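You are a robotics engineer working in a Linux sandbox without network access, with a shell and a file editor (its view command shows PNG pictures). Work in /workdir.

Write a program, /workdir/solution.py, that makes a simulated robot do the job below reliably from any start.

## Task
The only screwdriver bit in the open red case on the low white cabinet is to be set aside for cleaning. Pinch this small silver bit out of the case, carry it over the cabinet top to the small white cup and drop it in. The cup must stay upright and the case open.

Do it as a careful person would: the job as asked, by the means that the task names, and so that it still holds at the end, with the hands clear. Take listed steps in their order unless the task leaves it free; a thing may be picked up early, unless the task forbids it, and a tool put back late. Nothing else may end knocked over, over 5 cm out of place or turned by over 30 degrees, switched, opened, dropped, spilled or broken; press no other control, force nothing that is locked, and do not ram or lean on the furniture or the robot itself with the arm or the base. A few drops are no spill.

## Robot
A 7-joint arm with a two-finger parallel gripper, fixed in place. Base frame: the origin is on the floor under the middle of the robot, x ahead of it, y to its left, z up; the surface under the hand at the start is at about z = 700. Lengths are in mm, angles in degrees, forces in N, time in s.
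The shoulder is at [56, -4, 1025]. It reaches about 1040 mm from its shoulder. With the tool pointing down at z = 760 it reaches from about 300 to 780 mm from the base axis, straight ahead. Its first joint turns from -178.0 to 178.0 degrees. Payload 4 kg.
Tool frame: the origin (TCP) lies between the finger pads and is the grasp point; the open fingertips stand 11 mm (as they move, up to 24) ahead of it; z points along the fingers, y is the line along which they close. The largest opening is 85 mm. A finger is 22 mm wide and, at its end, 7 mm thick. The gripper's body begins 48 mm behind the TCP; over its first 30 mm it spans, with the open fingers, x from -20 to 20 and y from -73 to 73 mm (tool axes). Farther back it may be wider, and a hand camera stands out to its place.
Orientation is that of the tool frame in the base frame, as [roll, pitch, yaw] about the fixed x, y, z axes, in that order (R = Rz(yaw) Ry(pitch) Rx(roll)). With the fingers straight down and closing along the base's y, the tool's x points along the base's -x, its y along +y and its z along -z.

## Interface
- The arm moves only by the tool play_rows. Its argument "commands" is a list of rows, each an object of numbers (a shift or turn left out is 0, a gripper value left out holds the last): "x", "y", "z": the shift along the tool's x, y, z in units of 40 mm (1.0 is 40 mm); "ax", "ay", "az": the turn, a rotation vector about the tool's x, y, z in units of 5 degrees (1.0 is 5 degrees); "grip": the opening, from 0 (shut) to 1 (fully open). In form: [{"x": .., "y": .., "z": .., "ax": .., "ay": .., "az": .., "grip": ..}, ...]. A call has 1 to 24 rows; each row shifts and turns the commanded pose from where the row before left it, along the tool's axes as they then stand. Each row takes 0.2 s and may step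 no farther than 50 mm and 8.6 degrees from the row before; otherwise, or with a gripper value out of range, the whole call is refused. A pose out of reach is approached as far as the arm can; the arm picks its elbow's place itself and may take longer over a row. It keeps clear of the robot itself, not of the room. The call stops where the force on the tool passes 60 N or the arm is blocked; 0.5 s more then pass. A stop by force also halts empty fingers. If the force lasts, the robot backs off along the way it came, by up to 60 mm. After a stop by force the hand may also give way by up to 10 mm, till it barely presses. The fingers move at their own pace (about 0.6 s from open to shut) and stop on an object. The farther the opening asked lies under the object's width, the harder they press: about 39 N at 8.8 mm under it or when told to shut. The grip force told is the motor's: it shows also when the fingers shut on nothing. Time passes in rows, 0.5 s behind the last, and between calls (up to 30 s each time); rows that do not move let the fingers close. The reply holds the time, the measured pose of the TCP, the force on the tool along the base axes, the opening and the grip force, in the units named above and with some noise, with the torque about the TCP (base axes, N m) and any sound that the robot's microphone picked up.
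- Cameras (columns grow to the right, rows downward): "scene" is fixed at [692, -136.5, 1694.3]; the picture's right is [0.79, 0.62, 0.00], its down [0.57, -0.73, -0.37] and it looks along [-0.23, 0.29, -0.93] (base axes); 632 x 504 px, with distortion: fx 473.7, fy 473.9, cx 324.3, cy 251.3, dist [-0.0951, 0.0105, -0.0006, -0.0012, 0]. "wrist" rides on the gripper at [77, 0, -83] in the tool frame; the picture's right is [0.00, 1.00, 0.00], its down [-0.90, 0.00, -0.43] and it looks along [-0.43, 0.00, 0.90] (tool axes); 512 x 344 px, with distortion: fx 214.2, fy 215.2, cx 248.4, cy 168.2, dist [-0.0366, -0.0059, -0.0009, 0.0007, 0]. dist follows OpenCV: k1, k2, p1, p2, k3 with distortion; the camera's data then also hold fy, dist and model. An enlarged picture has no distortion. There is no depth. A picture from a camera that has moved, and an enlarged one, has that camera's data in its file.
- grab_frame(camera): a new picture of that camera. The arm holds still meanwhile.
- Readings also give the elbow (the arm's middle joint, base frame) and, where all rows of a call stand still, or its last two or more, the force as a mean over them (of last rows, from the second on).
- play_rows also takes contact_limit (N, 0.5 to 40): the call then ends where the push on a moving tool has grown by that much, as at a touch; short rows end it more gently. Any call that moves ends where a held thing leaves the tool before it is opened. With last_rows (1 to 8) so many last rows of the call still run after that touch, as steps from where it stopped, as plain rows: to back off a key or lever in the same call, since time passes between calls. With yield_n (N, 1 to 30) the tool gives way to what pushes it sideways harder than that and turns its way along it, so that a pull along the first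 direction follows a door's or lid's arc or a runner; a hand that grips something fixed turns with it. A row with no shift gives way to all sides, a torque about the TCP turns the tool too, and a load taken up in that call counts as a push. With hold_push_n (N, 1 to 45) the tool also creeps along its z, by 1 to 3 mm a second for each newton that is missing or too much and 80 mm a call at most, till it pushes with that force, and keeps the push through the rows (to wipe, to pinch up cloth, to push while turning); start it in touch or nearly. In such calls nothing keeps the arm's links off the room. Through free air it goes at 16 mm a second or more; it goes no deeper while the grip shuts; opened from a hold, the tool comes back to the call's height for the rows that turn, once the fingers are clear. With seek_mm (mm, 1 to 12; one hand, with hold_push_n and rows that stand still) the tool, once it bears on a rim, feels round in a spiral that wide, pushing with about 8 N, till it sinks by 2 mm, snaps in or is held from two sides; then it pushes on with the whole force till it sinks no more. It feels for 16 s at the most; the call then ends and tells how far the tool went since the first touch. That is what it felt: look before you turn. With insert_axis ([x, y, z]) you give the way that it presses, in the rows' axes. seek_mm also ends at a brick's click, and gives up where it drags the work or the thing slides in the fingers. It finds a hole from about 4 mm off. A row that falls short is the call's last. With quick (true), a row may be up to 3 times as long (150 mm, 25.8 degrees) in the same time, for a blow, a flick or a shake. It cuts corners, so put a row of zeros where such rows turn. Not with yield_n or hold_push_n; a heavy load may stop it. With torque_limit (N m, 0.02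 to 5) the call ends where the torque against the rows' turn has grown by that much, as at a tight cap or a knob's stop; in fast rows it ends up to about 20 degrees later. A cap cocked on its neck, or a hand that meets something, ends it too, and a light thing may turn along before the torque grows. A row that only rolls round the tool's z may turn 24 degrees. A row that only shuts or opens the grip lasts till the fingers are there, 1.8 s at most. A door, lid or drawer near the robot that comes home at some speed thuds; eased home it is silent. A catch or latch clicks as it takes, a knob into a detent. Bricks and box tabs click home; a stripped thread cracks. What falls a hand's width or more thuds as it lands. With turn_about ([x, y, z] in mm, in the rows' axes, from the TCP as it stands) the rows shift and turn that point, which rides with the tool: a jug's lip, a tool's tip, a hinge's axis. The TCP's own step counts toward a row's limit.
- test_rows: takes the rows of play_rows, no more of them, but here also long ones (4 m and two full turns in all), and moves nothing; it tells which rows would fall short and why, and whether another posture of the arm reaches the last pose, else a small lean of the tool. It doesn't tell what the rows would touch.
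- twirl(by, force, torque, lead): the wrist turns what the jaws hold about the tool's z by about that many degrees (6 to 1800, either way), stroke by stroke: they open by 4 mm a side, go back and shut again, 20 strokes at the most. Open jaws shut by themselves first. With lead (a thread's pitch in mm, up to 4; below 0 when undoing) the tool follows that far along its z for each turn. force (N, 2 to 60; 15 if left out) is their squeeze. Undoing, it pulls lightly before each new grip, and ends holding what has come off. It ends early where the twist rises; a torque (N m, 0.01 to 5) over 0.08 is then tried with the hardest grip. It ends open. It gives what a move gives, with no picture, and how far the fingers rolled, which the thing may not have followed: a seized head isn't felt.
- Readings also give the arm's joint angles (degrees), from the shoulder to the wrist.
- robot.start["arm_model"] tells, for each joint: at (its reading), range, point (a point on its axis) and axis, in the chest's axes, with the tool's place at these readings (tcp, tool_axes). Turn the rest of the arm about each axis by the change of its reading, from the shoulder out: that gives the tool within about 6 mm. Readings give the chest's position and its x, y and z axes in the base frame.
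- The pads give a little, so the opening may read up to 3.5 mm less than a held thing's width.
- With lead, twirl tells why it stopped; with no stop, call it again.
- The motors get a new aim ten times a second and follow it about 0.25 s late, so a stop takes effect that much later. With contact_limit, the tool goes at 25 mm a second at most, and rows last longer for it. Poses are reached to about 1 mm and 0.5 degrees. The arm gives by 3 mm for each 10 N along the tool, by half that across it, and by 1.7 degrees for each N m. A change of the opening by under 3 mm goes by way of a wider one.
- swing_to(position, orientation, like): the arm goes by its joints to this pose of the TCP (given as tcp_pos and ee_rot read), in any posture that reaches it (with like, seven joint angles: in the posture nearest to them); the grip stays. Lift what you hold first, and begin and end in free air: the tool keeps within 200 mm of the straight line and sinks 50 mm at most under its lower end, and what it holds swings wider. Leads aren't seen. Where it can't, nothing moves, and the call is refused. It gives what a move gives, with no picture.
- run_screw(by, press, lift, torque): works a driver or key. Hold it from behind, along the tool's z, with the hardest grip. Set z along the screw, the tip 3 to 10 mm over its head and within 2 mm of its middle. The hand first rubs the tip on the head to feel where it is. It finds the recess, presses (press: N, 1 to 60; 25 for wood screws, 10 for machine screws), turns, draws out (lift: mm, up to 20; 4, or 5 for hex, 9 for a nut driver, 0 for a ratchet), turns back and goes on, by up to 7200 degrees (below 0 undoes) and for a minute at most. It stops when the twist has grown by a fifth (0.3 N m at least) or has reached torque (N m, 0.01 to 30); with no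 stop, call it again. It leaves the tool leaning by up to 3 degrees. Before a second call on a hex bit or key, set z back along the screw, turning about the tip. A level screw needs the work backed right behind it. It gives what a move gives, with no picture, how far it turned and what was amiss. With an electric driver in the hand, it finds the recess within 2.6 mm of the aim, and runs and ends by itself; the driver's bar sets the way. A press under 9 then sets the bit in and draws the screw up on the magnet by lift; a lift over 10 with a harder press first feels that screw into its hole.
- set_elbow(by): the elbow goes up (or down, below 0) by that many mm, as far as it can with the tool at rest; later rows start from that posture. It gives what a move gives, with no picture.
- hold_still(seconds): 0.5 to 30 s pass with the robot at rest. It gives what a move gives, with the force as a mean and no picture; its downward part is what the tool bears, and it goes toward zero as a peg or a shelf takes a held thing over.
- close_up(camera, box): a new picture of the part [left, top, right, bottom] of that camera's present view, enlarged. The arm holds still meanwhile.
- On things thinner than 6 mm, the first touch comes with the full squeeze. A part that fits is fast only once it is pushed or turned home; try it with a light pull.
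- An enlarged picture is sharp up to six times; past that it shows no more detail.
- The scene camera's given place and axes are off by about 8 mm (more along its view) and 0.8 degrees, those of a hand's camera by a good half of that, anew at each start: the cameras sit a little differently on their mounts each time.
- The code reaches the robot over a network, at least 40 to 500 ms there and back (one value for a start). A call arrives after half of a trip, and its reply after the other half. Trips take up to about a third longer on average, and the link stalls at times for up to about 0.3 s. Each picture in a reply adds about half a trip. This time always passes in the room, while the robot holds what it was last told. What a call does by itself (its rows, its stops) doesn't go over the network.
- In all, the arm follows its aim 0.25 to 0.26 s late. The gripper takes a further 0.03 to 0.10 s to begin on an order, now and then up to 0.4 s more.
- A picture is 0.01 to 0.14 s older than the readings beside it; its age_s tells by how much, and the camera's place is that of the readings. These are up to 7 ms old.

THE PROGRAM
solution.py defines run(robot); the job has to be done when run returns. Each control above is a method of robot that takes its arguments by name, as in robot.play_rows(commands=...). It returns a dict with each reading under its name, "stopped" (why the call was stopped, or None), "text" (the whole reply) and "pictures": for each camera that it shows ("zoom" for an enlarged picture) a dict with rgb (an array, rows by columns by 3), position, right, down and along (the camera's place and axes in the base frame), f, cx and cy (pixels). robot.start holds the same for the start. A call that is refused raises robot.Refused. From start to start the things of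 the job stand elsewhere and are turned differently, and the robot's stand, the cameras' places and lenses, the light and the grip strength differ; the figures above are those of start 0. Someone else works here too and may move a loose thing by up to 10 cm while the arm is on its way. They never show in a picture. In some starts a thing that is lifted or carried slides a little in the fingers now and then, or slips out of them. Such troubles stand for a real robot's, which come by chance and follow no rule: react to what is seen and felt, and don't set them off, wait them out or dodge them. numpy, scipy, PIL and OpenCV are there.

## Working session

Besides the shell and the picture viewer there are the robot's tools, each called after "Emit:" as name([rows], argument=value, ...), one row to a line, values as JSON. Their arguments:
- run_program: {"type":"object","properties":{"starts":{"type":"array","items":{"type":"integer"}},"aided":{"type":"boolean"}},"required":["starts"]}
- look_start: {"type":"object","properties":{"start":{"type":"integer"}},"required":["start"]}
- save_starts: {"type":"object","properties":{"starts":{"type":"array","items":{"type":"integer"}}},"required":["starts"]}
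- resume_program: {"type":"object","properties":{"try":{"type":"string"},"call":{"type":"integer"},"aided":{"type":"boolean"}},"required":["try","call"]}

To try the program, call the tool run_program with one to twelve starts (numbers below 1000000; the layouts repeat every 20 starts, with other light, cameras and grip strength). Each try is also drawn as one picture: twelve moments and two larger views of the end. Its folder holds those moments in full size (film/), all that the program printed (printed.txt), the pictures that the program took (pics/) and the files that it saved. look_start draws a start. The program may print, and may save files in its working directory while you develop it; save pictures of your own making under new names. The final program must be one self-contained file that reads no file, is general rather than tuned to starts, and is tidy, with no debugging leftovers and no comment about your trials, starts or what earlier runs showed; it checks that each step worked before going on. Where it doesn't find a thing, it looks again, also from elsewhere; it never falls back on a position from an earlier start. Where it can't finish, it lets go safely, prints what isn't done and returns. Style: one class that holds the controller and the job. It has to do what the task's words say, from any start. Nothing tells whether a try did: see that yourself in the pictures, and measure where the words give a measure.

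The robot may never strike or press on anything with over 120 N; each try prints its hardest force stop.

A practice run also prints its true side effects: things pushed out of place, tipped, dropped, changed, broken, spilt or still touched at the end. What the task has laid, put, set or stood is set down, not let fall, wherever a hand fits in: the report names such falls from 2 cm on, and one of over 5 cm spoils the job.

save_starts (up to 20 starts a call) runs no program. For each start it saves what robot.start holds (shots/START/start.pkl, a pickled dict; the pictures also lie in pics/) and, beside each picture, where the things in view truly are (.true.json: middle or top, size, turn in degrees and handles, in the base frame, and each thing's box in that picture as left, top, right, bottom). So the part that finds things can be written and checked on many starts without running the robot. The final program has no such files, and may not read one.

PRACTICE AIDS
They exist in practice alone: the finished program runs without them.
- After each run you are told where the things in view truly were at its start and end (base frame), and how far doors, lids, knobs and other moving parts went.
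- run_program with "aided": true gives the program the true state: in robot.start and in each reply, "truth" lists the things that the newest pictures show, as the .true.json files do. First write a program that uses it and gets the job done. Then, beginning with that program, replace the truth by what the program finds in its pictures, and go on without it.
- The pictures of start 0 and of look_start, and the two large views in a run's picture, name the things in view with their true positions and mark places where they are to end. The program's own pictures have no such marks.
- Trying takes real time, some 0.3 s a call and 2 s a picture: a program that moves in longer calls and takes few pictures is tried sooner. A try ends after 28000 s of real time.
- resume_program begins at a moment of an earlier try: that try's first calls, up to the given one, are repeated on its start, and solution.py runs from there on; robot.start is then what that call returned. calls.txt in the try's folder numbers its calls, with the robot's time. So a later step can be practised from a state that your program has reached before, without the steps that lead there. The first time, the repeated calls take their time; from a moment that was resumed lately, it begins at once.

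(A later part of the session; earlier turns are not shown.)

```bash
cd /workdir && wc -l core.py && cat core.py | sed -n 1,420p
```

```text
762 core.py
"""Pinch the screwdriver bit out of the open red case and drop it into the white cup.

Lengths are in mm and angles in degrees, in the base frame unless said otherwise.
A case is (x, y, heading of its hinge side) and a cup is the middle of its rim.
The tool's turn is a yaw and a lean, a level rotation vector that tilts the downward tool.
"""
from itertools import product

import cv2
import numpy as np
from scipy.ndimage import binary_fill_holes, map_coordinates, percentile_filter
from scipy.spatial.transform import Rotation

UP = np.array([0.0, 0.0, 1.0])

# The things of the job.
TOP = 700.0
RIM, CUP_RADIUS, CUP_FLOOR = TOP + 78.0, 35.5, TOP + 8.0
CASE_LENGTH, CASE_WIDTH, CASE_HEIGHT, CASE_WALL, CASE_FLOOR = 140.0, 70.0, 20.0, 3.0, TOP + 4.0
LID_WIDTH, LID_OPEN = 71.0, 120.0
BIT_LENGTH, BIT_WIDTH = 25.0, 6.3

# The hand, in the tool frame. Each pad shows the hand camera a light grey strip.
FULL_OPENING, PINCH_OPENING, RELEASE_SLACK = 85.0, 20.0, 8.0
PAD_HALF = 11.0
STRIP_INNER, STRIP_OUTER, STRIP_START, STRIP_END = 1.6, 6.6, 2.3, 36.3
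HAND_PROFILE = np.array([  # distance behind the fingertips, half width, thickness behind a pad
    [0, 11, 7], [8, 11, 7], [10, 11, 12], [34, 14, 14], [44, 18, 27], [72, 22, 63], [110, 48, 63]])
CAMERA_PLACE, CAMERA_RADIUS = np.array([77.0, 0.0, -88.0]), 30.0

# How the arm works. A wrist turn is the tool's yaw, counted from the arm's bearing.
SHOULDER, HAND_LENGTH, EASY_REACH = np.array([60.0, 0.0, 1025.0]), 310.0, 712.0
WRIST_TURNS, WRIST_LIMIT = (150.0, 90.0, 30.0), 165.0
WORK_RADIUS, LOOKOUT_BEARINGS = 520.0, (0, 40, -40)
CARRY_HEIGHT, LOOK_HEIGHT, SURVEY_HEIGHT = RIM + 65.0, TOP + 190.0, TOP + 330.0
NEARBY = 130.0
TOUCH_FORCE = 2.0
ATTEMPTS = 7


# ---------------------------------------------------------------- geometry

def heading(degrees):
    return np.array([np.cos(np.radians(degrees)), np.sin(np.radians(degrees)), 0.0])


def wrapped(degrees):
    return (degrees + 180) % 360 - 180


def at_height(point, z):
    return np.array([point[0], point[1], z], float)


def apart(a, b):
    return float(np.hypot(a[0] - b[0], a[1] - b[1]))


def tool_axes(yaw, lean):
    upright = np.column_stack([heading(yaw), heading(yaw - 90), -UP])
    return Rotation.from_rotvec(lean, degrees=True).as_matrix() @ upright


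def bearing(place):
    return float(np.degrees(np.arctan2(place[1] - SHOULDER[1], place[0] - SHOULDER[0])))


def reach_lean(target, distance, yaw):
    """The least outward lean, with level fingertips, at which the arm can point at the target."""
    outward = heading(bearing(target))
    way = outward - 0.9 * heading(yaw + 90) * (outward @ heading(yaw + 90))
    for degrees in range(40):
        lean = degrees * np.cross(way, UP) / np.linalg.norm(way)
        wrist = target - (distance + HAND_LENGTH) * tool_axes(yaw, lean)[:, 2]
        if np.linalg.norm(wrist - SHOULDER) < EASY_REACH:
            break
    return lean


def pointing_pose(target, distance, yaw):
    """The pose whose fingers point at the target from this distance: (tcp, yaw, lean)."""
    lean = reach_lean(target, distance, yaw)
    return target - distance * tool_axes(yaw, lean)[:, 2], yaw, lean


def viewing_pose(place, height, turn):
    """A pose at about this height from which the hand camera sees the place, clear of the fingers."""
    yaw = bearing(place) + turn
    return pointing_pose(at_height(place, TOP + 40) - 30 * heading(yaw), height - TOP - 40, yaw)


def tool_frame(reading):
    return np.array(reading["tcp_pos"], float), Rotation.from_euler("xyz", reading["ee_rot"], degrees=True).as_matrix()


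def box_corners(middle, halves):
    return middle + np.array(list(product((-1, 1), repeat=3))) * halves


def tip_ahead(opening):
    """How far the fingertips stand ahead of the TCP."""
    return float(np.interp(opening, [0, 20, 40, 60, 85], [24.0, 23.8, 22.0, 18.5, 10.7]))


def hand_clearance(points, opening):
    """The least gap between the hand and points that are given in the tool frame."""
    behind = tip_ahead(opening) - points[:, 2]
    half_x, half_y = (np.interp(behind, HAND_PROFILE[:, 0], HAND_PROFILE[:, k]) for k in (1, 2))
    gap = np.maximum(abs(points[:, 0]) - half_x, abs(points[:, 1]) - half_y - opening / 2)
    camera_gap = np.linalg.norm(points - CAMERA_PLACE, axis=1) - CAMERA_RADIUS
    return min(np.maximum(gap, -behind).min(initial=99.0), camera_gap.min(initial=99.0))


def finger_bodies(tcp, axes, opening):
    """The two fingers as convex pieces, a little oversize."""
    bodies = []
    for side in (-1, 1):
        levels = [list(product((-half - 1, half + 1), side * (opening / 2 + np.array([-1.5, thick + 2])),
                               [tip_ahead(opening) + 1.5 - behind])) for behind, half, thick in HAND_PROFILE]
        bodies += [tcp + np.array(a + b) @ axes.T for a, b in zip(levels, levels[1:])]
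    return bodies


def case_points(case, local):
    """Base places of points given along the case, toward its hinge and up from the top."""
    axes = np.array([heading(case[2] + 90), heading(case[2]), UP])
    return at_height(case, TOP) + np.asarray(local, float) @ axes


def in_tray(case, places):
    offsets = places - at_height(case, 0)
    return ((abs(offsets @ heading(case[2])) < CASE_WIDTH / 2 - 1)
            & (abs(offsets @ heading(case[2] + 90)) < CASE_LENGTH / 2 - 1))


def tray_corners(case, inset, heights):
    x, y = CASE_LENGTH / 2 - inset, CASE_WIDTH / 2 - inset
    return case_points(case, list(product((-x, x), (-y, y), heights)))


def lid_points(case, count):
    out, rise, _ = heading(180 - LID_OPEN)
    grid = product(np.linspace(-CASE_LENGTH / 2, CASE_LENGTH / 2, count), np.linspace(2, LID_WIDTH, count))
    return case_points(case, [[x, CASE_WIDTH / 2 + 1.5 + w * out, CASE_HEIGHT + 1 + w * rise] for x, w in grid])


def wall_points(case):
    points = []
    for inset, z in product((0, CASE_WALL), (CASE_HEIGHT / 2, CASE_HEIGHT)):
        x, y = CASE_LENGTH / 2 - inset, CASE_WIDTH / 2 - inset
        points += product(np.linspace(-x, x, 36), (-y, y), [z])
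        points += product((-x, x), np.linspace(-y, y, 18), [z])
    return case_points(case, points)


def cup_points(cup):
    rings = [(CUP_RADIUS - 7, TOP + 15), (CUP_RADIUS - 3, TOP + 35), (CUP_RADIUS, TOP + 57), (CUP_RADIUS, RIM)]
    return np.array([at_height(cup, z) + r * heading(a) for r, z in rings for a in range(0, 360, 10)])


# ---------------------------------------------------------------- pictures

def camera_axes(pic):
    return np.array([pic["right"], pic["down"], pic["along"]], float)


def project(pic, points):
    local = (np.asarray(points, float) - pic["position"]) @ camera_axes(pic).T
    depth = np.maximum(local[..., 2], 1.0)
    x, y = local[..., 0] / depth, local[..., 1] / depth
    k1, k2, p1, p2, k3 = pic.get("dist", np.zeros(5))
    r2 = np.minimum(x * x + y * y, 3.5)
    gain, in_lens = 1 + r2 * (k1 + r2 * (k2 + r2 * k3)), r2 < 3.5
    u = x * gain + in_lens * (2 * p1 * x * y + p2 * (r2 + 2 * x * x))
    v = y * gain + in_lens * (2 * p2 * x * y + p1 * (r2 + 2 * y * y))
    return np.stack([pic["cx"] + pic["f"] * u, pic["cy"] + pic.get("fy", pic["f"]) * v], -1)


def pixel_on_plane(pic, pixel, z):
    lens = np.array([[pic["f"], 0, pic["cx"]], [0, pic.get("fy", pic["f"]), pic["cy"]], [0, 0, 1]])
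    flat = cv2.undistortPoints(np.array([[pixel]], float), lens, np.array(pic.get("dist", np.zeros(5)), float))
    ray = np.append(flat, 1) @ camera_axes(pic)
    return pic["position"] + ray * (z - pic["position"][2]) / min(ray[2], -1e-3)


def silhouette(pic, bodies):
    """The part of the picture that these convex bodies cover, from 0 to 1."""
    drawn = np.zeros(pic["rgb"].shape[:2], np.uint8)
    for corners in bodies:
        outline = (np.clip(project(pic, corners), -2000, 2000) * 16).astype(np.int32)
        cv2.fillConvexPoly(drawn, cv2.convexHull(outline), 255, cv2.LINE_AA, 4)
    return drawn.astype(np.float32) / 255


def plane_view(pic, centre, half, step, hidden=()):
    """The picture laid flat on a level square: its colours, what is in view, each cell's place."""
    offsets = np.arange(-half, half + step / 2, step)
    x, y = np.meshgrid(centre[0] + offsets, centre[1] + offsets)
    places = np.dstack([x, y, np.full_like(x, centre[2])])
    pixels = np.clip(project(pic, places), -9, 9999).astype(np.float32)
    colours = cv2.remap(pic["rgb"].astype(np.float32), pixels, None, cv2.INTER_LINEAR,
                        borderMode=cv2.BORDER_REPLICATE)
    uncovered = 1 - silhouette(pic, [*pic.get("hand", ()), *hidden])
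    return colours, cv2.remap(uncovered, pixels, None, cv2.INTER_LINEAR) > 0.99, places


def blur(image, sigma):
    return cv2.GaussianBlur(image, (0, 0), sigma)


def grown(mask, radius):
    return cv2.distanceTransform((~mask).astype(np.uint8), cv2.DIST_L2, 5) <= radius


def redness(colours):
    colours = colours.astype(np.float32)
    return (colours[..., 0] - colours[..., 1]) / (colours[..., 0] + 12)


def log_light(colours):
    return np.log(colours.mean(2, dtype=np.float32) + 10)


def peaks(score, radius, count):
    score = score.copy()
    for _ in range(count):
        row, column = np.unravel_index(np.argmax(score), score.shape)
        yield row, column
        cv2.circle(score, (int(column), int(row)), int(radius), -9.0, -1)


def clutter(colours, seen, step):
    """Where dark things of some size lie on the white top."""
    light = colours.max(2)
    white = np.percentile(light[seen], 80) if seen.any() else 0.0
    dark = seen & (light < 0.48 * white) & (redness(colours) < 0.3)
    _, labels, stats, _ = cv2.connectedComponentsWithStats(dark.astype(np.uint8))
    dark &= stats[labels, cv2.CC_STAT_AREA] * step ** 2 > 2 * BIT_LENGTH * BIT_WIDTH
    return dark


# ---------------------------------------------------------------- finding things

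def fit_camera_shift(shots):
    """How far the hand camera sits off its given place, from the pads' strips: (score, shift)."""
    edges = []
    for pic, tcp, axes, opening in shots:
        near, far = tip_ahead(opening) - STRIP_START, tip_ahead(opening) - STRIP_END
        rows = []
        for side in (-1, 1):
            inner, outer = side * (opening / 2 + STRIP_INNER), side * (opening / 2 + STRIP_OUTER)
            rows += [(PAD_HALF, inner, z, 0, side, 0) for z in np.linspace(far + 2, near - 2, 8)]
            rows += [(PAD_HALF, outer, z, 0, -side, 0) for z in np.linspace(far + 3, near - 12, 6)]
            rows += [(PAD_HALF, y, far, 0, 0, 1.5) for y in np.linspace(inner + side, outer - side, 5)]
        rows = np.array(rows)
        edges.append((pic, blur(log_light(pic["rgb"]), 1.0), tcp + rows[:, :3] @ axes.T, rows[:, 3:] @ axes.T))

    def rises(shifts, probe):
        found = []
        for pic, light, points, inward in edges:
            moved = points - (shifts @ camera_axes(pic))[:, None]
            inside, outside = (map_coordinates(light, project(pic, moved + k * inward).T[::-1], order=1).T
                               for k in (probe, -probe))
            found.append(inside - outside)
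        return np.hstack(found)

    cube = np.array(list(product(range(-16, 17), repeat=3)), float)
    rough = np.clip(rises(cube, 1.0) / 0.4, -1, 1).mean(1)
    fine = cube[np.argmax(rough)] + cube * 0.15
    return rough.max(), fine[np.argmax(np.clip(rises(fine, 0.3), -0.8, 0.8).mean(1))]


def climb(score, start, steps):
    """Improves a few numbers one by one, in ever smaller steps: (best score, numbers)."""
    best, moves = score(start), np.vstack([np.eye(len(start)), -np.eye(len(start))])
    for step in steps:
        before = None
        while best != before:
            before = best
            for move in moves * step:
                value = score(start + move)
                if value > best:
                    best, start = value, start + move
    return best, start


def ranked(fits, least):
    return [thing for score, thing in sorted(fits, key=lambda fit: -fit[0]) if score > least]


def find_cases(pic, centre, radius):
    """Open cases near the centre whose outline covers a red patch of the picture, best first."""
    red = binary_fill_holes((redness(blur(pic["rgb"], 0.7)) > 0.42) & (pic["rgb"][..., 0] > 45))
    _, labels, stats, centres = cv2.connectedComponentsWithStats(grown(red, 3).astype(np.uint8))
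    in_view = 1 - silhouette(pic, pic.get("hand", ()))
    fits = []
    for label in 1 + np.argsort(-stats[1:, cv2.CC_STAT_AREA])[:4]:
        middle = pixel_on_plane(pic, centres[label], TOP + CASE_HEIGHT)
        if stats[label, cv2.CC_STAT_AREA] < 400 or apart(middle, centre) > radius + CASE_WIDTH:
            continue
        patch = (red & (labels == label)) * in_view

        def overlap(case):
            drawn = silhouette(pic, [tray_corners(case, 0, (1, CASE_HEIGHT)), lid_points(case, 2)]) * in_view
            common = float(np.vdot(drawn, patch))
            return common / (drawn.sum() + patch.sum() - common + 1)

        rough = [climb(overlap, at_height(middle - 25 * heading(a), a), (8, 4)) for a in range(0, 360, 45)]
        fits.append(climb(overlap, max(rough, key=lambda fit: fit[0])[1], (2, 1, 0.5)))
    return ranked(fits, 0.7)


def fit_rim(pic, guess):
    """The rim nearest to the guess, a round edge that is darker inside: (score, middle)."""
    step = 0.5
    colours, seen, places = plane_view(pic, at_height(guess, RIM), CUP_RADIUS + 30, step)
    sigma = max(0.7, 0.7 * np.linalg.norm(at_height(guess, RIM) - pic["position"]) / pic["f"]) / step
    gy, gx = np.gradient(blur(log_light(colours), sigma) * sigma)
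    size = np.sqrt(gx ** 2 + gy ** 2 + 0.008 ** 2)
    gx, gy = gx / size * seen, gy / size * seen
    half = int((CUP_RADIUS + 4) / step)
    y, x = np.mgrid[-half:half + 1, -half:half + 1] * step
    angle, radius = np.arctan2(y, x), np.hypot(x, y)

    def around(field, at, wave=1.0):
        band = np.exp(-0.5 * ((radius - at) / 1.2) ** 2)
        return cv2.filter2D(field.astype(np.float32), -1, band * wave / band.sum())[half:-half, half:-half]

    edge, inner = CUP_RADIUS - 1.3, CUP_RADIUS - 3.0
    roundness = around(gx ** 2 - gy ** 2, edge, np.cos(2 * angle)) + around(2 * gx * gy, edge, np.sin(2 * angle))
    hollowness = around(gx, inner, np.cos(angle)) + around(gy, inner, np.sin(angle))
    telling = seen * np.where(blur(colours.mean(2), sigma) > 250, 0.5, 1.0)
    score = (roundness + hollowness) / 2 / np.maximum(around(telling, edge), 0.45)
    row, column = next(peaks(score, 1, 1))
    return float(score[row, column]), places[row + half, column + half]


def rim_is_pale(pic, cup):
    colours, seen, places = plane_view(pic, cup, CUP_RADIUS, 1.0)
    lip = abs(np.linalg.norm(places - cup, axis=2) - CUP_RADIUS + 2) < 1.5
    return (seen[lip].mean() > 0.6
            and np.percentile(colours[lip & seen].min(1), 15) > 0.48 * np.percentile(pic["rgb"], 80))


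def find_cups(pic, centre, radius):
    """Cups near the centre, best first."""
    step, margin = 2.0, 20
    colours, seen, places = plane_view(pic, at_height(centre, RIM), radius + margin * step, step)
    light = np.where(seen, blur(log_light(colours), 1.5), np.nan)
    size = len(light) - 2 * margin

    def ring(reach):
        shifts = [margin + np.rint(reach / step * heading(a)[:2]).astype(int) for a in range(0, 360, 18)]
        return np.array([light[row:row + size, column:column + size] for column, row in shifts])

    shade = ring(CUP_RADIUS + 3) - ring(CUP_RADIUS - 11)
    hollow = np.nan_to_num(np.clip(shade, -0.15, 0.2)).mean(0)
    fits = [fit_rim(pic, places[row + margin, column + margin]) for row, column in peaks(hollow, margin, 8)]
    fits = [fit for fit in fits if rim_is_pale(pic, fit[1])]
    log('cupfits',sorted(fits,key=lambda f:-f[0])[:3])
    return ranked(fits, 0.55)


def find_in_scene(find, reply):
    return find(reply["pictures"]["scene"], SHOULDER + WORK_RADIUS * heading(0), 600)


def mean_over(field, mask):
    return cv2.filter2D(field.astype(np.float32), -1, mask / mask.sum(), borderType=cv2.BORDER_REPLICATE)


def find_bars(measure, usable, places, step, least):
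    """Short bars that stand out by the measure, best first: (contrast, middle, direction)."""
    half = int(22 / step)
    y, x = np.mgrid[-half:half + 1, -half:half + 1] * step
    directions = np.radians(np.arange(0, 180, 12))
    contrasts = usable * np.array([measure(c, s, x * c + y * s, y * c - x * s)
                                   for c, s in zip(np.cos(directions), np.sin(directions))])
    best, bars = contrasts.max(0), []
    for row, column in peaks(best, BIT_LENGTH / step, 4):
        if best[row, column] > least:
            close = np.linalg.norm(places - places[row, column], axis=2) < BIT_LENGTH / 2
            weights = np.maximum(contrasts[:, close] - 0.6 * best[row, column], 0)
            direction = np.angle(weights.sum(1) @ np.exp(2j * directions), deg=True) / 2
            bars.append((float(best[row, column]), weights.sum(0) @ places[close] / weights.sum(), direction))
    return bars


def bits_in_case(pic, centre, half, case):
    """Grey bars on the case's red floor."""
    step = 0.5
    colours, seen, places = plane_view(pic, at_height(centre, CASE_FLOOR + 5), half, step)
    red = redness(colours)
    inside = seen & in_tray(case, places)
    if inside.sum() * step ** 2 < 500 or np.median(red[inside]) < 0.25:
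        return []
    grey = np.clip(1 - red / np.median(red[inside]), 0, 1) * inside

    def greyer_than_around(c, s, along, across):
        beside = [(abs(along) < 8) & (abs(across - k) < 1) for k in (-6, 6)]
        beyond = [(abs(across) < 4) & (abs(along - k) < 1.5) for k in (-17, 17)]
        core = mean_over(grey, (abs(along) < 9) & (abs(across) < 2))
        return core - np.max([mean_over(grey, mask) for mask in beside + beyond], axis=0)

    return find_bars(greyer_than_around, inside, places, step, 0.3)


def bits_on_top(pic, centre, half, hidden):
    """Short bundles of rising and falling edges on the plain white top, outside the hidden bodies."""
    step = 0.5
    colours, seen, places = plane_view(pic, at_height(centre, TOP + 4), half, step, hidden)
    usable = ~grown(clutter(colours, seen, step) | (blur(redness(colours), 2) > 0.35) | ~seen, 1 / step)
    slope = np.array(np.gradient(blur(log_light(colours), 0.5 / step), step))
    gy, gx = slope / np.sqrt((slope ** 2).sum(0) + 0.03 ** 2)

    def edges_that_end(c, s, along, across):
        side, front = gy * c - gx * s, gx * c + gy * s
        core = (abs(along) < 9) & (abs(across) < 5)
        both_ways = np.min([mean_over(np.maximum(k * side, 0) ** 2 * usable, core) for k in (-1, 1)], axis=0)
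        beyond = [mean_over(np.where(seen, side ** 2, 0.6), (abs(across) < 5) & (abs(along - k) < 2))
```

```bash
cd /workdir && sed -n 420,1000p core.py
```

```text
        beyond = [mean_over(np.where(seen, side ** 2, 0.6), (abs(across) < 5) & (abs(along - k) < 2))
                  for k in (-19, 19)]
        return 2 * both_ways - 0.5 * mean_over(front ** 2, core) - 0.7 * np.max(beyond, axis=0)

    return find_bars(edges_that_end, usable, places, step, 0.15)


def bit_in_cup(pic, cup):
    """Whether something casts a shadow on the cup's even floor; glints alone do not count."""
    step, middle = 0.5, at_height(cup, CUP_FLOOR + 2)
    colours, seen, places = plane_view(pic, middle, 26, step)
    light = blur(log_light(colours), 0.5 / step)
    shadow = percentile_filter(light, 40, size=int(13 / step)) - light > 0.06
    return (shadow & seen & (np.linalg.norm(places - middle, axis=2) < 16)).sum() * step ** 2 > 15


# ---------------------------------------------------------------- planning

def plan_pinch(middle, direction, floor, obstacles, near_yaw):
    """The pinch that best keeps the hand off the obstacles: (fingertips' place, yaw, span, opening)."""
    obstacles = obstacles[np.linalg.norm(obstacles - middle, axis=1) < 200]
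    plans = []
    for skew, flip in product((0, -15, 15, -30, 30, 90), (0, 180)):
        turn = wrapped(direction + skew + flip - bearing(middle))
        if abs(turn) > WRIST_LIMIT:
            continue
        yaw = bearing(middle) + turn
        axes = tool_axes(yaw, reach_lean(at_height(middle, floor), tip_ahead(0), yaw))
        span = abs(heading(skew)[:2]) @ (BIT_WIDTH, BIT_LENGTH)
        for slack, shift, offset in product((14, 8), (0, -5, 5, -10, 10), (0, -0.3, 0.3)):
            tips = at_height(middle, floor) + shift * heading(yaw) + offset * slack * heading(yaw + 90)
            gap = hand_clearance((obstacles - tips) @ axes + tip_ahead(span + slack) * UP, span + slack)
            cost = abs(skew) / 30 + abs(shift) / 8 + 2 * abs(offset) - slack / 8 + abs(yaw - near_yaw) / 200
            plans.append((2 * min(gap, 2) + 0.3 * min(gap, 4) - cost, (tips, yaw, span, span + slack, gap)))
    return ranked(plans, -np.inf)[0]


def depth_in_cup(opening):
    """How far the TCP can go below the rim while the opened fingers stay clear of it."""
    lip = np.array([(CUP_RADIUS - 3) * heading(a) for a in range(0, 360, 5)])
    return max(depth for depth in range(-30, 10, 2) if hand_clearance(lip - depth * UP, opening) > 4.5)


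# ---------------------------------------------------------------- the controller and the job

class BitToCup:
    """Drives the arm and does the job."""

    def __init__(self, robot):
        self.robot, self.reading = robot, robot.start
        self.camera_shift = np.zeros(3)
        self.case = self.cup = self.taken_from = self.left_at = None
        self.clutter, self.false_bits = [], []

    # The arm.

    @property
    def tcp(self):
        return tool_frame(self.reading)[0]

    @property
    def holding(self):
        return self.reading["grasp_force"] > 10 and self.reading["grip_width"] > 2

    def posture(self):
        """The tool's present yaw and lean."""
        tcp, axes = tool_frame(self.reading)
        pivot = np.cross(axes[:, 2], UP)
        lean = np.degrees(np.arccos(np.clip(-axes[2, 2], -1, 1))) * pivot / max(np.linalg.norm(pivot), 1e-9)
        x, y, _ = Rotation.from_rotvec(-lean, degrees=True).apply(axes[:, 0])
        return bearing(tcp) + wrapped(np.degrees(np.arctan2(y, x)) - bearing(tcp)), lean

    def move(self, tcp, yaw, lean, step=30.0, **limits):
        """Goes straight to a pose and tells whether nothing stopped the arm."""
        start, goal = np.hstack([self.tcp, *self.posture()]), np.hstack([tcp, yaw, lean])
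        count = 1 + int(max(np.linalg.norm((goal - start)[:3]) / step, np.linalg.norm((goal - start)[3:]) / 7))
        path = [(pose[:3], tool_axes(pose[3], pose[4:])) for pose in np.linspace(start, goal, count + 1)]
        rows = []
        for (place, axes), (next_place, next_axes) in zip(path, path[1:]):
            shift = (next_place - place) @ axes / 40
            turn = Rotation.from_matrix(axes.T @ next_axes).as_rotvec(degrees=True) / 5
            rows.append(dict(zip(("x", "y", "z", "ax", "ay", "az"), map(float, (*shift, *turn)))))
        for first in range(0, count, 24):
            self.reading = self.robot.play_rows(commands=rows[first:first + 24], **limits)
            if self.reading["stopped"]:
                return False
        return True

    def feel(self, tcp, yaw, lean, step=5.0):
        """Goes gently to a pose and tells whether it got there without a touch."""
        return self.move(tcp, yaw, lean, step, contact_limit=TOUCH_FORCE)

    def rise(self, height=CARRY_HEIGHT):
        """Draws the fingers back along their own line and tells whether they got that high."""
        tcp, axes = tool_frame(self.reading)
        if tcp[2] < height - 10:
            self.move(tcp + axes[:, 2] * (height - tcp[2]) / axes[2, 2], *self.posture(), step=20.0)
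        return self.tcp[2] > height - 10

    def travel(self, tcp, yaw, lean):
        """Goes above all that stands on the top, then gently down to a low pose; tells whether it got there."""
        axis = tool_axes(yaw, lean)[:, 2]
        descent = max((tcp[2] - CARRY_HEIGHT) / axis[2], 0)
        arrived = self.rise() and self.move(tcp - descent * axis, yaw, lean)
        return arrived and (descent < 10 or self.feel(tcp, yaw, lean))

    def touch_down(self, tcp, yaw, lean):
        """Lowers the fingertips onto the surface and tells whether they met it at this pose."""
        axis = tool_axes(yaw, lean)[:, 2]
        touched = not (self.feel(tcp - 28 * axis, yaw, lean) and self.feel(tcp - 3 * axis, yaw, lean, 4.0)
                       and self.feel(tcp + 6 * axis, yaw, lean, 1.0))
        log('touch', self.tcp - tcp, touched)
        return touched and self.tcp[2] < tcp[2] + 3.5

    def grip(self, opening):
        self.reading = self.robot.play_rows(commands=[{"grip": float(opening / FULL_OPENING)}])

    # The cameras.

    def look(self, area=None):
        """A picture of the hand camera; an enlarged one of the area, if its corners are given."""
        tcp, axes = tool_frame(self.reading)
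        if area is None:
            pic = self.robot.grab_frame(camera="wrist")["pictures"]["wrist"]
        else:
            first_tcp, first_axes = tool_frame(self.robot.start)
            first = self.robot.start["pictures"]["wrist"]
            pixels = project(first, first_tcp + (area - tcp) @ axes @ first_axes.T)
            size = np.array(first["rgb"].shape[1::-1])
            box = np.hstack([np.clip(pixels.min(0), 0, size - 40), np.clip(pixels.max(0), 40, size)])
            pic = self.robot.close_up(camera="wrist", box=box.astype(int).tolist())["pictures"]["zoom"]
        return dict(pic, position=pic["position"] + self.camera_shift @ camera_axes(pic),
                    hand=finger_bodies(tcp, axes, self.reading["grip_width"]))

    def calibrate(self):
        """Finds how the hand camera sits on its mount and tells whether that worked."""
        shots = []
        for opening in (FULL_OPENING, PINCH_OPENING):
            self.grip(opening)
            tcp, axes = tool_frame(self.reading)
            pads = box_corners((PAD_HALF, 0, tip_ahead(opening) - 18), (10, opening / 2 + 20, 28))
            shots.append((self.look(tcp + pads @ axes.T), tcp, axes, self.reading["grip_width"]))
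        score, shift = fit_camera_shift(shots)
        log('calib', score, shift)
        if score > 0.6:
            self.camera_shift += shift
        return score > 0.6

    # Finding things.

    def confirm(self, find, place, height, turn):
        """Looks down at a place, then from higher up and another side; gives the thing near it, or None."""
        for lift, swivel in ((0, 0), (80, -50)):
            self.travel(*viewing_pose(place, height + lift, turn + swivel))
            found = find(self.look(), place, NEARBY)
            log('confirm', find.__name__, place, found)
            if found:
                return found[0]
        return None

    def guesses(self, find, known):
        """Places where a thing may be: the known ones, then what both cameras show from high lookouts."""
        yield from known
        for angle in LOOKOUT_BEARINGS:
            place = SHOULDER + WORK_RADIUS * heading(angle)
            self.travel(*viewing_pose(place, SURVEY_HEIGHT, WRIST_TURNS[0]))
            seen = find(self.look(), place, 300)
            yield from seen + find_in_scene(find, self.robot.grab_frame(camera="scene"))

    def seek(self, name, find, known, height, turn=WRIST_TURNS[0]):
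        tried = []
        for guess in self.guesses(find, known):
            if 300 < apart(guess, SHOULDER) < 920 and all(apart(guess, other) > 50 for other in tried):
                tried.append(guess)
                found = self.confirm(find, guess, height, turn)
                if found is not None:
                    return found
        raise RuntimeError(f"the {name} was not found")

    def seek_cup(self, known):
        self.cup = self.seek("upright cup", find_cups, known, LOOK_HEIGHT + 30)

    def bits_around(self, pic, centre, half):
        """The bits that the picture shows in the case, or else on the top."""
        hidden = [cup_points(self.cup), tray_corners(self.case, 0, (0, CASE_HEIGHT)), lid_points(self.case, 2)]
        bits = bits_in_case(pic, centre, half, self.case) or bits_on_top(pic, centre, half, hidden)
        log('bits', bits)
        return [bit for bit in bits if all(apart(bit[1], place) > 12 for place in self.false_bits)]

    def search_top(self, place, turn):
        self.travel(*viewing_pose(place, LOOK_HEIGHT, turn))
        pic = self.look()
        colours, seen, places = plane_view(pic, at_height(place, TOP + 8), NEARBY + 30, 2.0)
        self.clutter.append(places[clutter(colours, seen, 2.0)] + 5 * UP)
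        return self.bits_around(pic, place, NEARBY)

    def search_case(self, turn):
        expected, self.case = self.case, self.seek("open case", find_cases, [self.case], LOOK_HEIGHT, turn)
        if apart(self.case, expected) > 40 or self.tcp[2] > LOOK_HEIGHT + 30:
            self.travel(*viewing_pose(self.case, LOOK_HEIGHT, turn))
        pic = self.look(tray_corners(self.case, -10, (0, CASE_HEIGHT)))
        bits = bits_in_case(pic, self.case, 85, self.case)
        log('bits in case', bits)
        return bits or self.search_top(self.case, turn)

    def find_bit(self):
        """Looks where the bit left the fingers, if it did, and at the case: (middle, direction)."""
        bits, self.clutter = [], []
        for turn in WRIST_TURNS:
            if self.left_at is not None:
                bits += self.search_top(self.left_at, turn)
            if not any(bit[0] > 0.4 and not in_tray(self.case, bit[1]) for bit in bits):
                bits += self.search_case(turn)
            if any(bit[0] > 0.4 for bit in bits):
                break
        if not bits:
            raise RuntimeError("the bit was not found")
        return max(bits, key=lambda bit: bit[0])[1:]

    def rim_near(self, least, within):
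        """Follows the rim from close by and tells whether the cup still stands under the hand."""
        score, cup = fit_rim(self.look(), self.cup)
        log('rim', score, cup)
        if score < least or apart(cup, self.cup) > within:
            return False
        self.cup = cup
        return True

    def bit_is_in_cup(self):
        """Looks straight down into the cup, from several sides if need be."""
        for turn in WRIST_TURNS:
            yaw = bearing(self.cup) + turn
            self.travel(*pointing_pose(at_height(self.cup, CARRY_HEIGHT + 10) - 55 * heading(yaw), 0, yaw))
            if not self.rim_near(0.6, 20):
                self.seek_cup([self.cup])
            elif bit_in_cup(self.look(box_corners(self.cup - 55 * UP, (40, 40, 15))), self.cup):
                return True
        return False

    # The steps of the job.

    def begin(self):
        """Swings the arm, elbow up, over the top, measures the hand camera and finds the cup and the case."""
        cups, cases = (find_in_scene(find, self.robot.start) for find in (find_cups, find_cases))
        log('scene', cups, cases)
        for angle in LOOKOUT_BEARINGS:
            tcp, yaw, lean = viewing_pose(SHOULDER + WORK_RADIUS * heading(angle), SURVEY_HEIGHT, WRIST_TURNS[0])
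            angles = Rotation.from_matrix(tool_axes(yaw, lean)).as_euler("xyz", degrees=True)
            self.reading = self.robot.swing_to(position=tcp.tolist(), orientation=angles.tolist(),
                                               like=[angle, 50, 0, 45, 0, 80, WRIST_TURNS[0]])
            if self.calibrate():
                break
        else:
            raise RuntimeError("the hand camera does not show the fingers")
        self.seek_cup(cups)
        self.case = cases[0] if cases else self.seek("open case", find_cases, [], LOOK_HEIGHT)

    def pinch(self, middle, direction):
        """Closes in on the bit, pinches and lifts it, and tells whether it is in the fingers."""
        floor = CASE_FLOOR if in_tray(self.case, middle) else TOP
        obstacles = [wall_points(self.case), lid_points(self.case, 20), cup_points(self.cup), *self.clutter]
        tips, yaw, span, opening, gap = plan_pinch(middle, direction, floor, np.vstack(obstacles), self.posture()[0])
        tcp, yaw, lean = pointing_pose(tips, tip_ahead(opening), yaw)
        log('plan', gap, tips, yaw, span, opening, lean)
        self.grip(opening)
        if not self.travel(tcp - 52 * tool_axes(yaw, lean)[:, 2], yaw, lean):
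            return False
        bits = self.bits_around(self.look(box_corners(middle, (42, 42, 0))), middle, 40)
        shifts = [bit[1] - middle for bit in bits if apart(bit[1], middle) < 6]
        if not shifts:
            self.false_bits += [middle] * (floor == TOP)
            return False
        tcp += shifts[0] + UP * PAD_HALF * np.sin(np.radians(np.linalg.norm(lean)))
        if not self.touch_down(tcp, yaw, lean):
            return False
        self.taken_from = self.tcp, yaw, lean
        self.grip(0)
        log('shut', self.reading["grip_width"], self.reading["grasp_force"])
        if not BIT_WIDTH - 2 < self.reading["grip_width"] < span + 2:
            self.grip(opening)
            return False
        self.rise()
        return True

    def carry_into_cup(self):
        """Carries the bit over the top and tells whether it hangs in the cup's mouth."""
        depth = depth_in_cup(self.reading["grip_width"] + RELEASE_SLACK)
        for _ in range(4):
            _, yaw, lean = pointing_pose(self.cup, -depth, bearing(self.cup) + WRIST_TURNS[0])
            axis = tool_axes(yaw, lean)[:, 2]
            if (self.holding and self.travel(self.cup - 70 * axis, yaw, lean) and self.rim_near(0.55, 20)
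                    and self.feel(self.cup - 40 * axis, yaw, lean) and self.rim_near(0.55, 8)
                    and self.feel(self.cup + depth * axis, yaw, lean) and self.rim_near(0.35, 8)):
                return self.holding
            if not self.holding:
                return False
            cup = self.confirm(find_cups, self.cup, LOOK_HEIGHT + 30, WRIST_TURNS[0])
            if cup is None:
                return False
            self.cup = cup
        return False

    def release(self):
        self.grip(self.reading["grip_width"] + RELEASE_SLACK)

    def put_back(self):
        """Sets the bit down where it was taken from."""
        tcp, yaw, lean = self.taken_from
        if self.travel(tcp - 52 * tool_axes(yaw, lean)[:, 2], yaw, lean):
            self.touch_down(tcp, yaw, lean)
        self.release()

    def do_job(self):
        self.begin()
        for _ in range(ATTEMPTS):
            if not self.pinch(*self.find_bit()):
                log('again pinch', self.tcp)
                continue
            if self.carry_into_cup():
                self.release()
            elif self.holding:
                self.put_back()
            self.left_at = self.tcp
            if apart(self.left_at, self.cup) < 2 * CUP_RADIUS and self.bit_is_in_cup():
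                return
            log('again carry', self.left_at)
            self.seek_cup([self.cup])
        raise RuntimeError(f"{ATTEMPTS} attempts failed")

    def run(self):
        try:
            self.do_job()
            print("Done: the bit lies in the cup.")
        except (RuntimeError, self.robot.Refused) as trouble:
            print(f"Not done: the bit is not known to be in the cup ({trouble}).")
        if self.holding:
            self.put_back()
        self.rise(LOOK_HEIGHT + 30)
        self.grip(FULL_OPENING)


def run(robot):
    BitToCup(robot).run()
```

```bash
cd /workdir && cat tail.py h_slip.py ed.py rec.py; ls; ls runs runs/009*
```

```text
# ==== dev tail
import pickle, time
np.set_printoptions(precision=1, suppress=True, linewidth=200)
def _f(v):
    if isinstance(v,(float,np.floating)): return '%.2f'%v
    if isinstance(v,(list,tuple)): return '('+' '.join(map(_f,v))+')'
    return str(v)
_LOG=[]
def log(*a):
    _LOG.append(' '.join(map(_f,a)))
class _Proxy:
    def __init__(s,r): s.r=r; s.start=r.start; s.Refused=r.Refused; s.calls=[('start',{},r.start)]
    def __getattr__(s,n):
        def f(**k):
            o=getattr(s.r,n)(**k); s.calls.append((n,k,o))
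            if o.get('stopped') and not ('contact_limit' in k and 'touch' in str(o['stopped']).lower()): log('  STOP',len(s.calls)-1,o['stopped'],np.array(o.get('tcp_pos')),o.get('grip_width'))
            if 'heard' in o.get('text',''): log('  HEARD',len(s.calls)-1,[l for l in o['text'].split('\n') if 'heard' in l])
            return o
        return f
def run(robot):
    p=_Proxy(robot); job=BitToCup(p)
    try: job.run()
    finally:
        pickle.dump(p.calls,open('calls.pkl','wb')); open('log.txt','w').write('\n'.join(_LOG)+'\n')
        print('calls',len(p.calls),'clock',job.reading['clock'],[l for l in _LOG if l.startswith(('again','  HEARD'))])

_look=BitToCup.look; _T={}
def look(self,area=None):
    p=_look(self,area)
    for t in self.robot.calls[-1][2].get('truth',[]):
        n=t['name']; c=np.array(t['centre'])
        if n in _T and np.linalg.norm(c-_T[n])>4 and not (n=='driver bit' and self.holding):
            log('TRUTH',n,c,t.get('yaw'),t.get('tilt'))
            if n!='driver bit': print('MOVED',n,_T[n],c,self.tcp)
        _T[n]=c
    return p
BitToCup.look=look
def run(robot):
    p=_Proxy(robot); job=BitToCup(p)
    rng=np.random.default_rng(int(abs(robot.start['tcp_pos'][0]*10)))
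    slips=list(SLIPS(rng))
    play=p.play_rows; state=dict(gone=0.0)
    def play_rows(commands,**k):
        if not job.holding: state['gone']=0.0
        elif slips and 'x' in commands[0]:
            for i,r in enumerate(commands):
                state['gone']+=40*np.linalg.norm([r['x'],r['y'],r['z']])
                total=115+apart(job.taken_from[0],job.cup)+40
                if state['gone']>(slips[0]*total if slips[0]<=1 else slips[0]):
                    slips.pop(0)
                    rows=commands[:i]+[dict(r,grip=16/85)]+commands[i+1:i+2]
                    play(commands=rows[:24]); o=play(commands=[{'grip':0}])
                    print('SLIP at',np.array(o['tcp_pos'])); log('SLIP',np.array(o['tcp_pos']))
                    return dict(o,stopped='slip')
        return play(commands=commands,**k)
    p.play_rows=play_rows
    try: job.run()
    finally:
        pickle.dump(p.calls,open('calls.pkl','wb')); open('log.txt','w').write('\n'.join(_LOG)+'\n')
        print('calls',len(p.calls),'clock',job.reading['clock'],[l for l in _LOG if l.startswith(('again','TRUTH driver'))])
s=open('core.py').read()
def swap(old,new):
    global s
    assert s.count(old)==1,(s.count(old),old)
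    s=s.replace(old,new)
def between(a,b,new):
    global s
    i=s.index(a); j=s.index(b,i) if b else len(s)
    s=s[:i]+new+s[j:]
def save():
    open('core.py','w').write(s); open('solution.py','w').write(s+open('tail.py').read())
from solution import *
import pickle, glob, re, os
from ml import mont
def calls(d):
    """list of (name, args, pic with hand + corrected position, reading)"""
    C=pickle.load(open(d+'/calls.pkl','rb')); out=[]; rd=C[0][2]
    L=open(d+'/log.txt').read(); m=re.search(r'calib \S+ \[(.*?)\]',L); shift=np.array(m.group(1).split(),float)
    for i,(n,k,o) in enumerate(C):
        if 'tcp_pos' in o: rd=o
        for cam,p in o.get('pictures',{}).items():
            if cam!='scene':
                p=dict(p,position=p['position']+shift@camera_axes(p),hand=finger_bodies(*tool_frame(rd),rd['grip_width']))
            out.append(dict(i=i,cam=cam,pic=p,rd=rd,k=k))
    return out
def true_cup(n):
    import json
    T={t['name']:t for t in json.load(open(f'shots/{n%20}/pics/000_scene.true.json'))['things']}
    return at_height(T['small white cup']['centre'],RIM)
def runs(pat):
    return {int(re.search(r'start(\d+)',d).group(1)):d for d in sorted(glob.glob(pat))}
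a.out
cal.pkl
cal34.pkl
cal5.pkl
core.py
data.py
ed.py
explore1.py
explore2.py
explore3.py
geo.py
geo2.py
h_empty.py
h_slip.py
keep.py
ml.py
mont.py
pics
rec.py
runs
shots
solution.py
start0
t10.py
t11.py
t2.py
t3.out
t3.py
t4.py
t5.py
t6.out
t6.py
t7.py
t8.py
t9.py
t_all.py
t_case.py
t_cup.py
tail.py
v
vis.py
vision_v1.py
runs:
002_start0
003_start1
003_start10
003_start11
003_start12
003_start2
003_start3
003_start4
003_start5
003_start6
003_start7
003_start8
003_start9
004_start13
004_start14
004_start15
004_start16
004_start17
004_start18
004_start19
004_start20
004_start21
004_start22
004_start23
004_start24
005_start11
005_start12
005_start14
005_start18
005_start20
005_start3
005_start5
005_start7
006_start100
006_start105
006_start111
006_start116
007_start120
007_start121
007_start122
007_start123
007_start124
007_start125
007_start126
007_start127
007_start128
007_start129
007_start130
007_start131
008_start132
008_start133
008_start134
008_start135
008_start136
008_start137
008_start138
008_start139
008_start140
008_start141
008_start142
008_start143
009_start144
009_start145
009_start146
009_start147
009_start148
009_start149
009_start150
009_start151
009_start152
009_start153
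009_start154
009_start155

runs/009_start144:
calls.pkl
calls.txt
film
film.png
log.txt
pics
printed.txt
solution.py

runs/009_start145:
calls.pkl
calls.txt
film
film.png
log.txt
pics
printed.txt
solution.py

runs/009_start146:
calls.pkl
calls.txt
film
film.png
log.txt
pics
printed.txt
solution.py

runs/009_start147:
calls.pkl
calls.txt
film
film.png
log.txt
pics
printed.txt
solution.py

runs/009_start148:
calls.pkl
calls.txt
film
film.png
log.txt
pics
printed.txt
solution.py

runs/009_start149:
calls.pkl
calls.txt
film
film.png
log.txt
pics
printed.txt
solution.py

runs/009_start150:
calls.pkl
calls.txt
film
film.png
log.txt
pics
printed.txt
solution.py

runs/009_start151:
calls.pkl
calls.txt
film
film.png
log.txt
pics
printed.txt
solution.py

runs/009_start152:
calls.pkl
calls.txt
film
film.png
log.txt
pics
printed.txt
solution.py

runs/009_start153:
calls.pkl
calls.txt
film
film.png
log.txt
pics
printed.txt
solution.py

runs/009_start154:
calls.pkl
calls.txt
film
film.png
log.txt
pics
printed.txt
solution.py

runs/009_start155:
calls.pkl
calls.txt
film
film.png
log.txt
pics
printed.txt
solution.py
```

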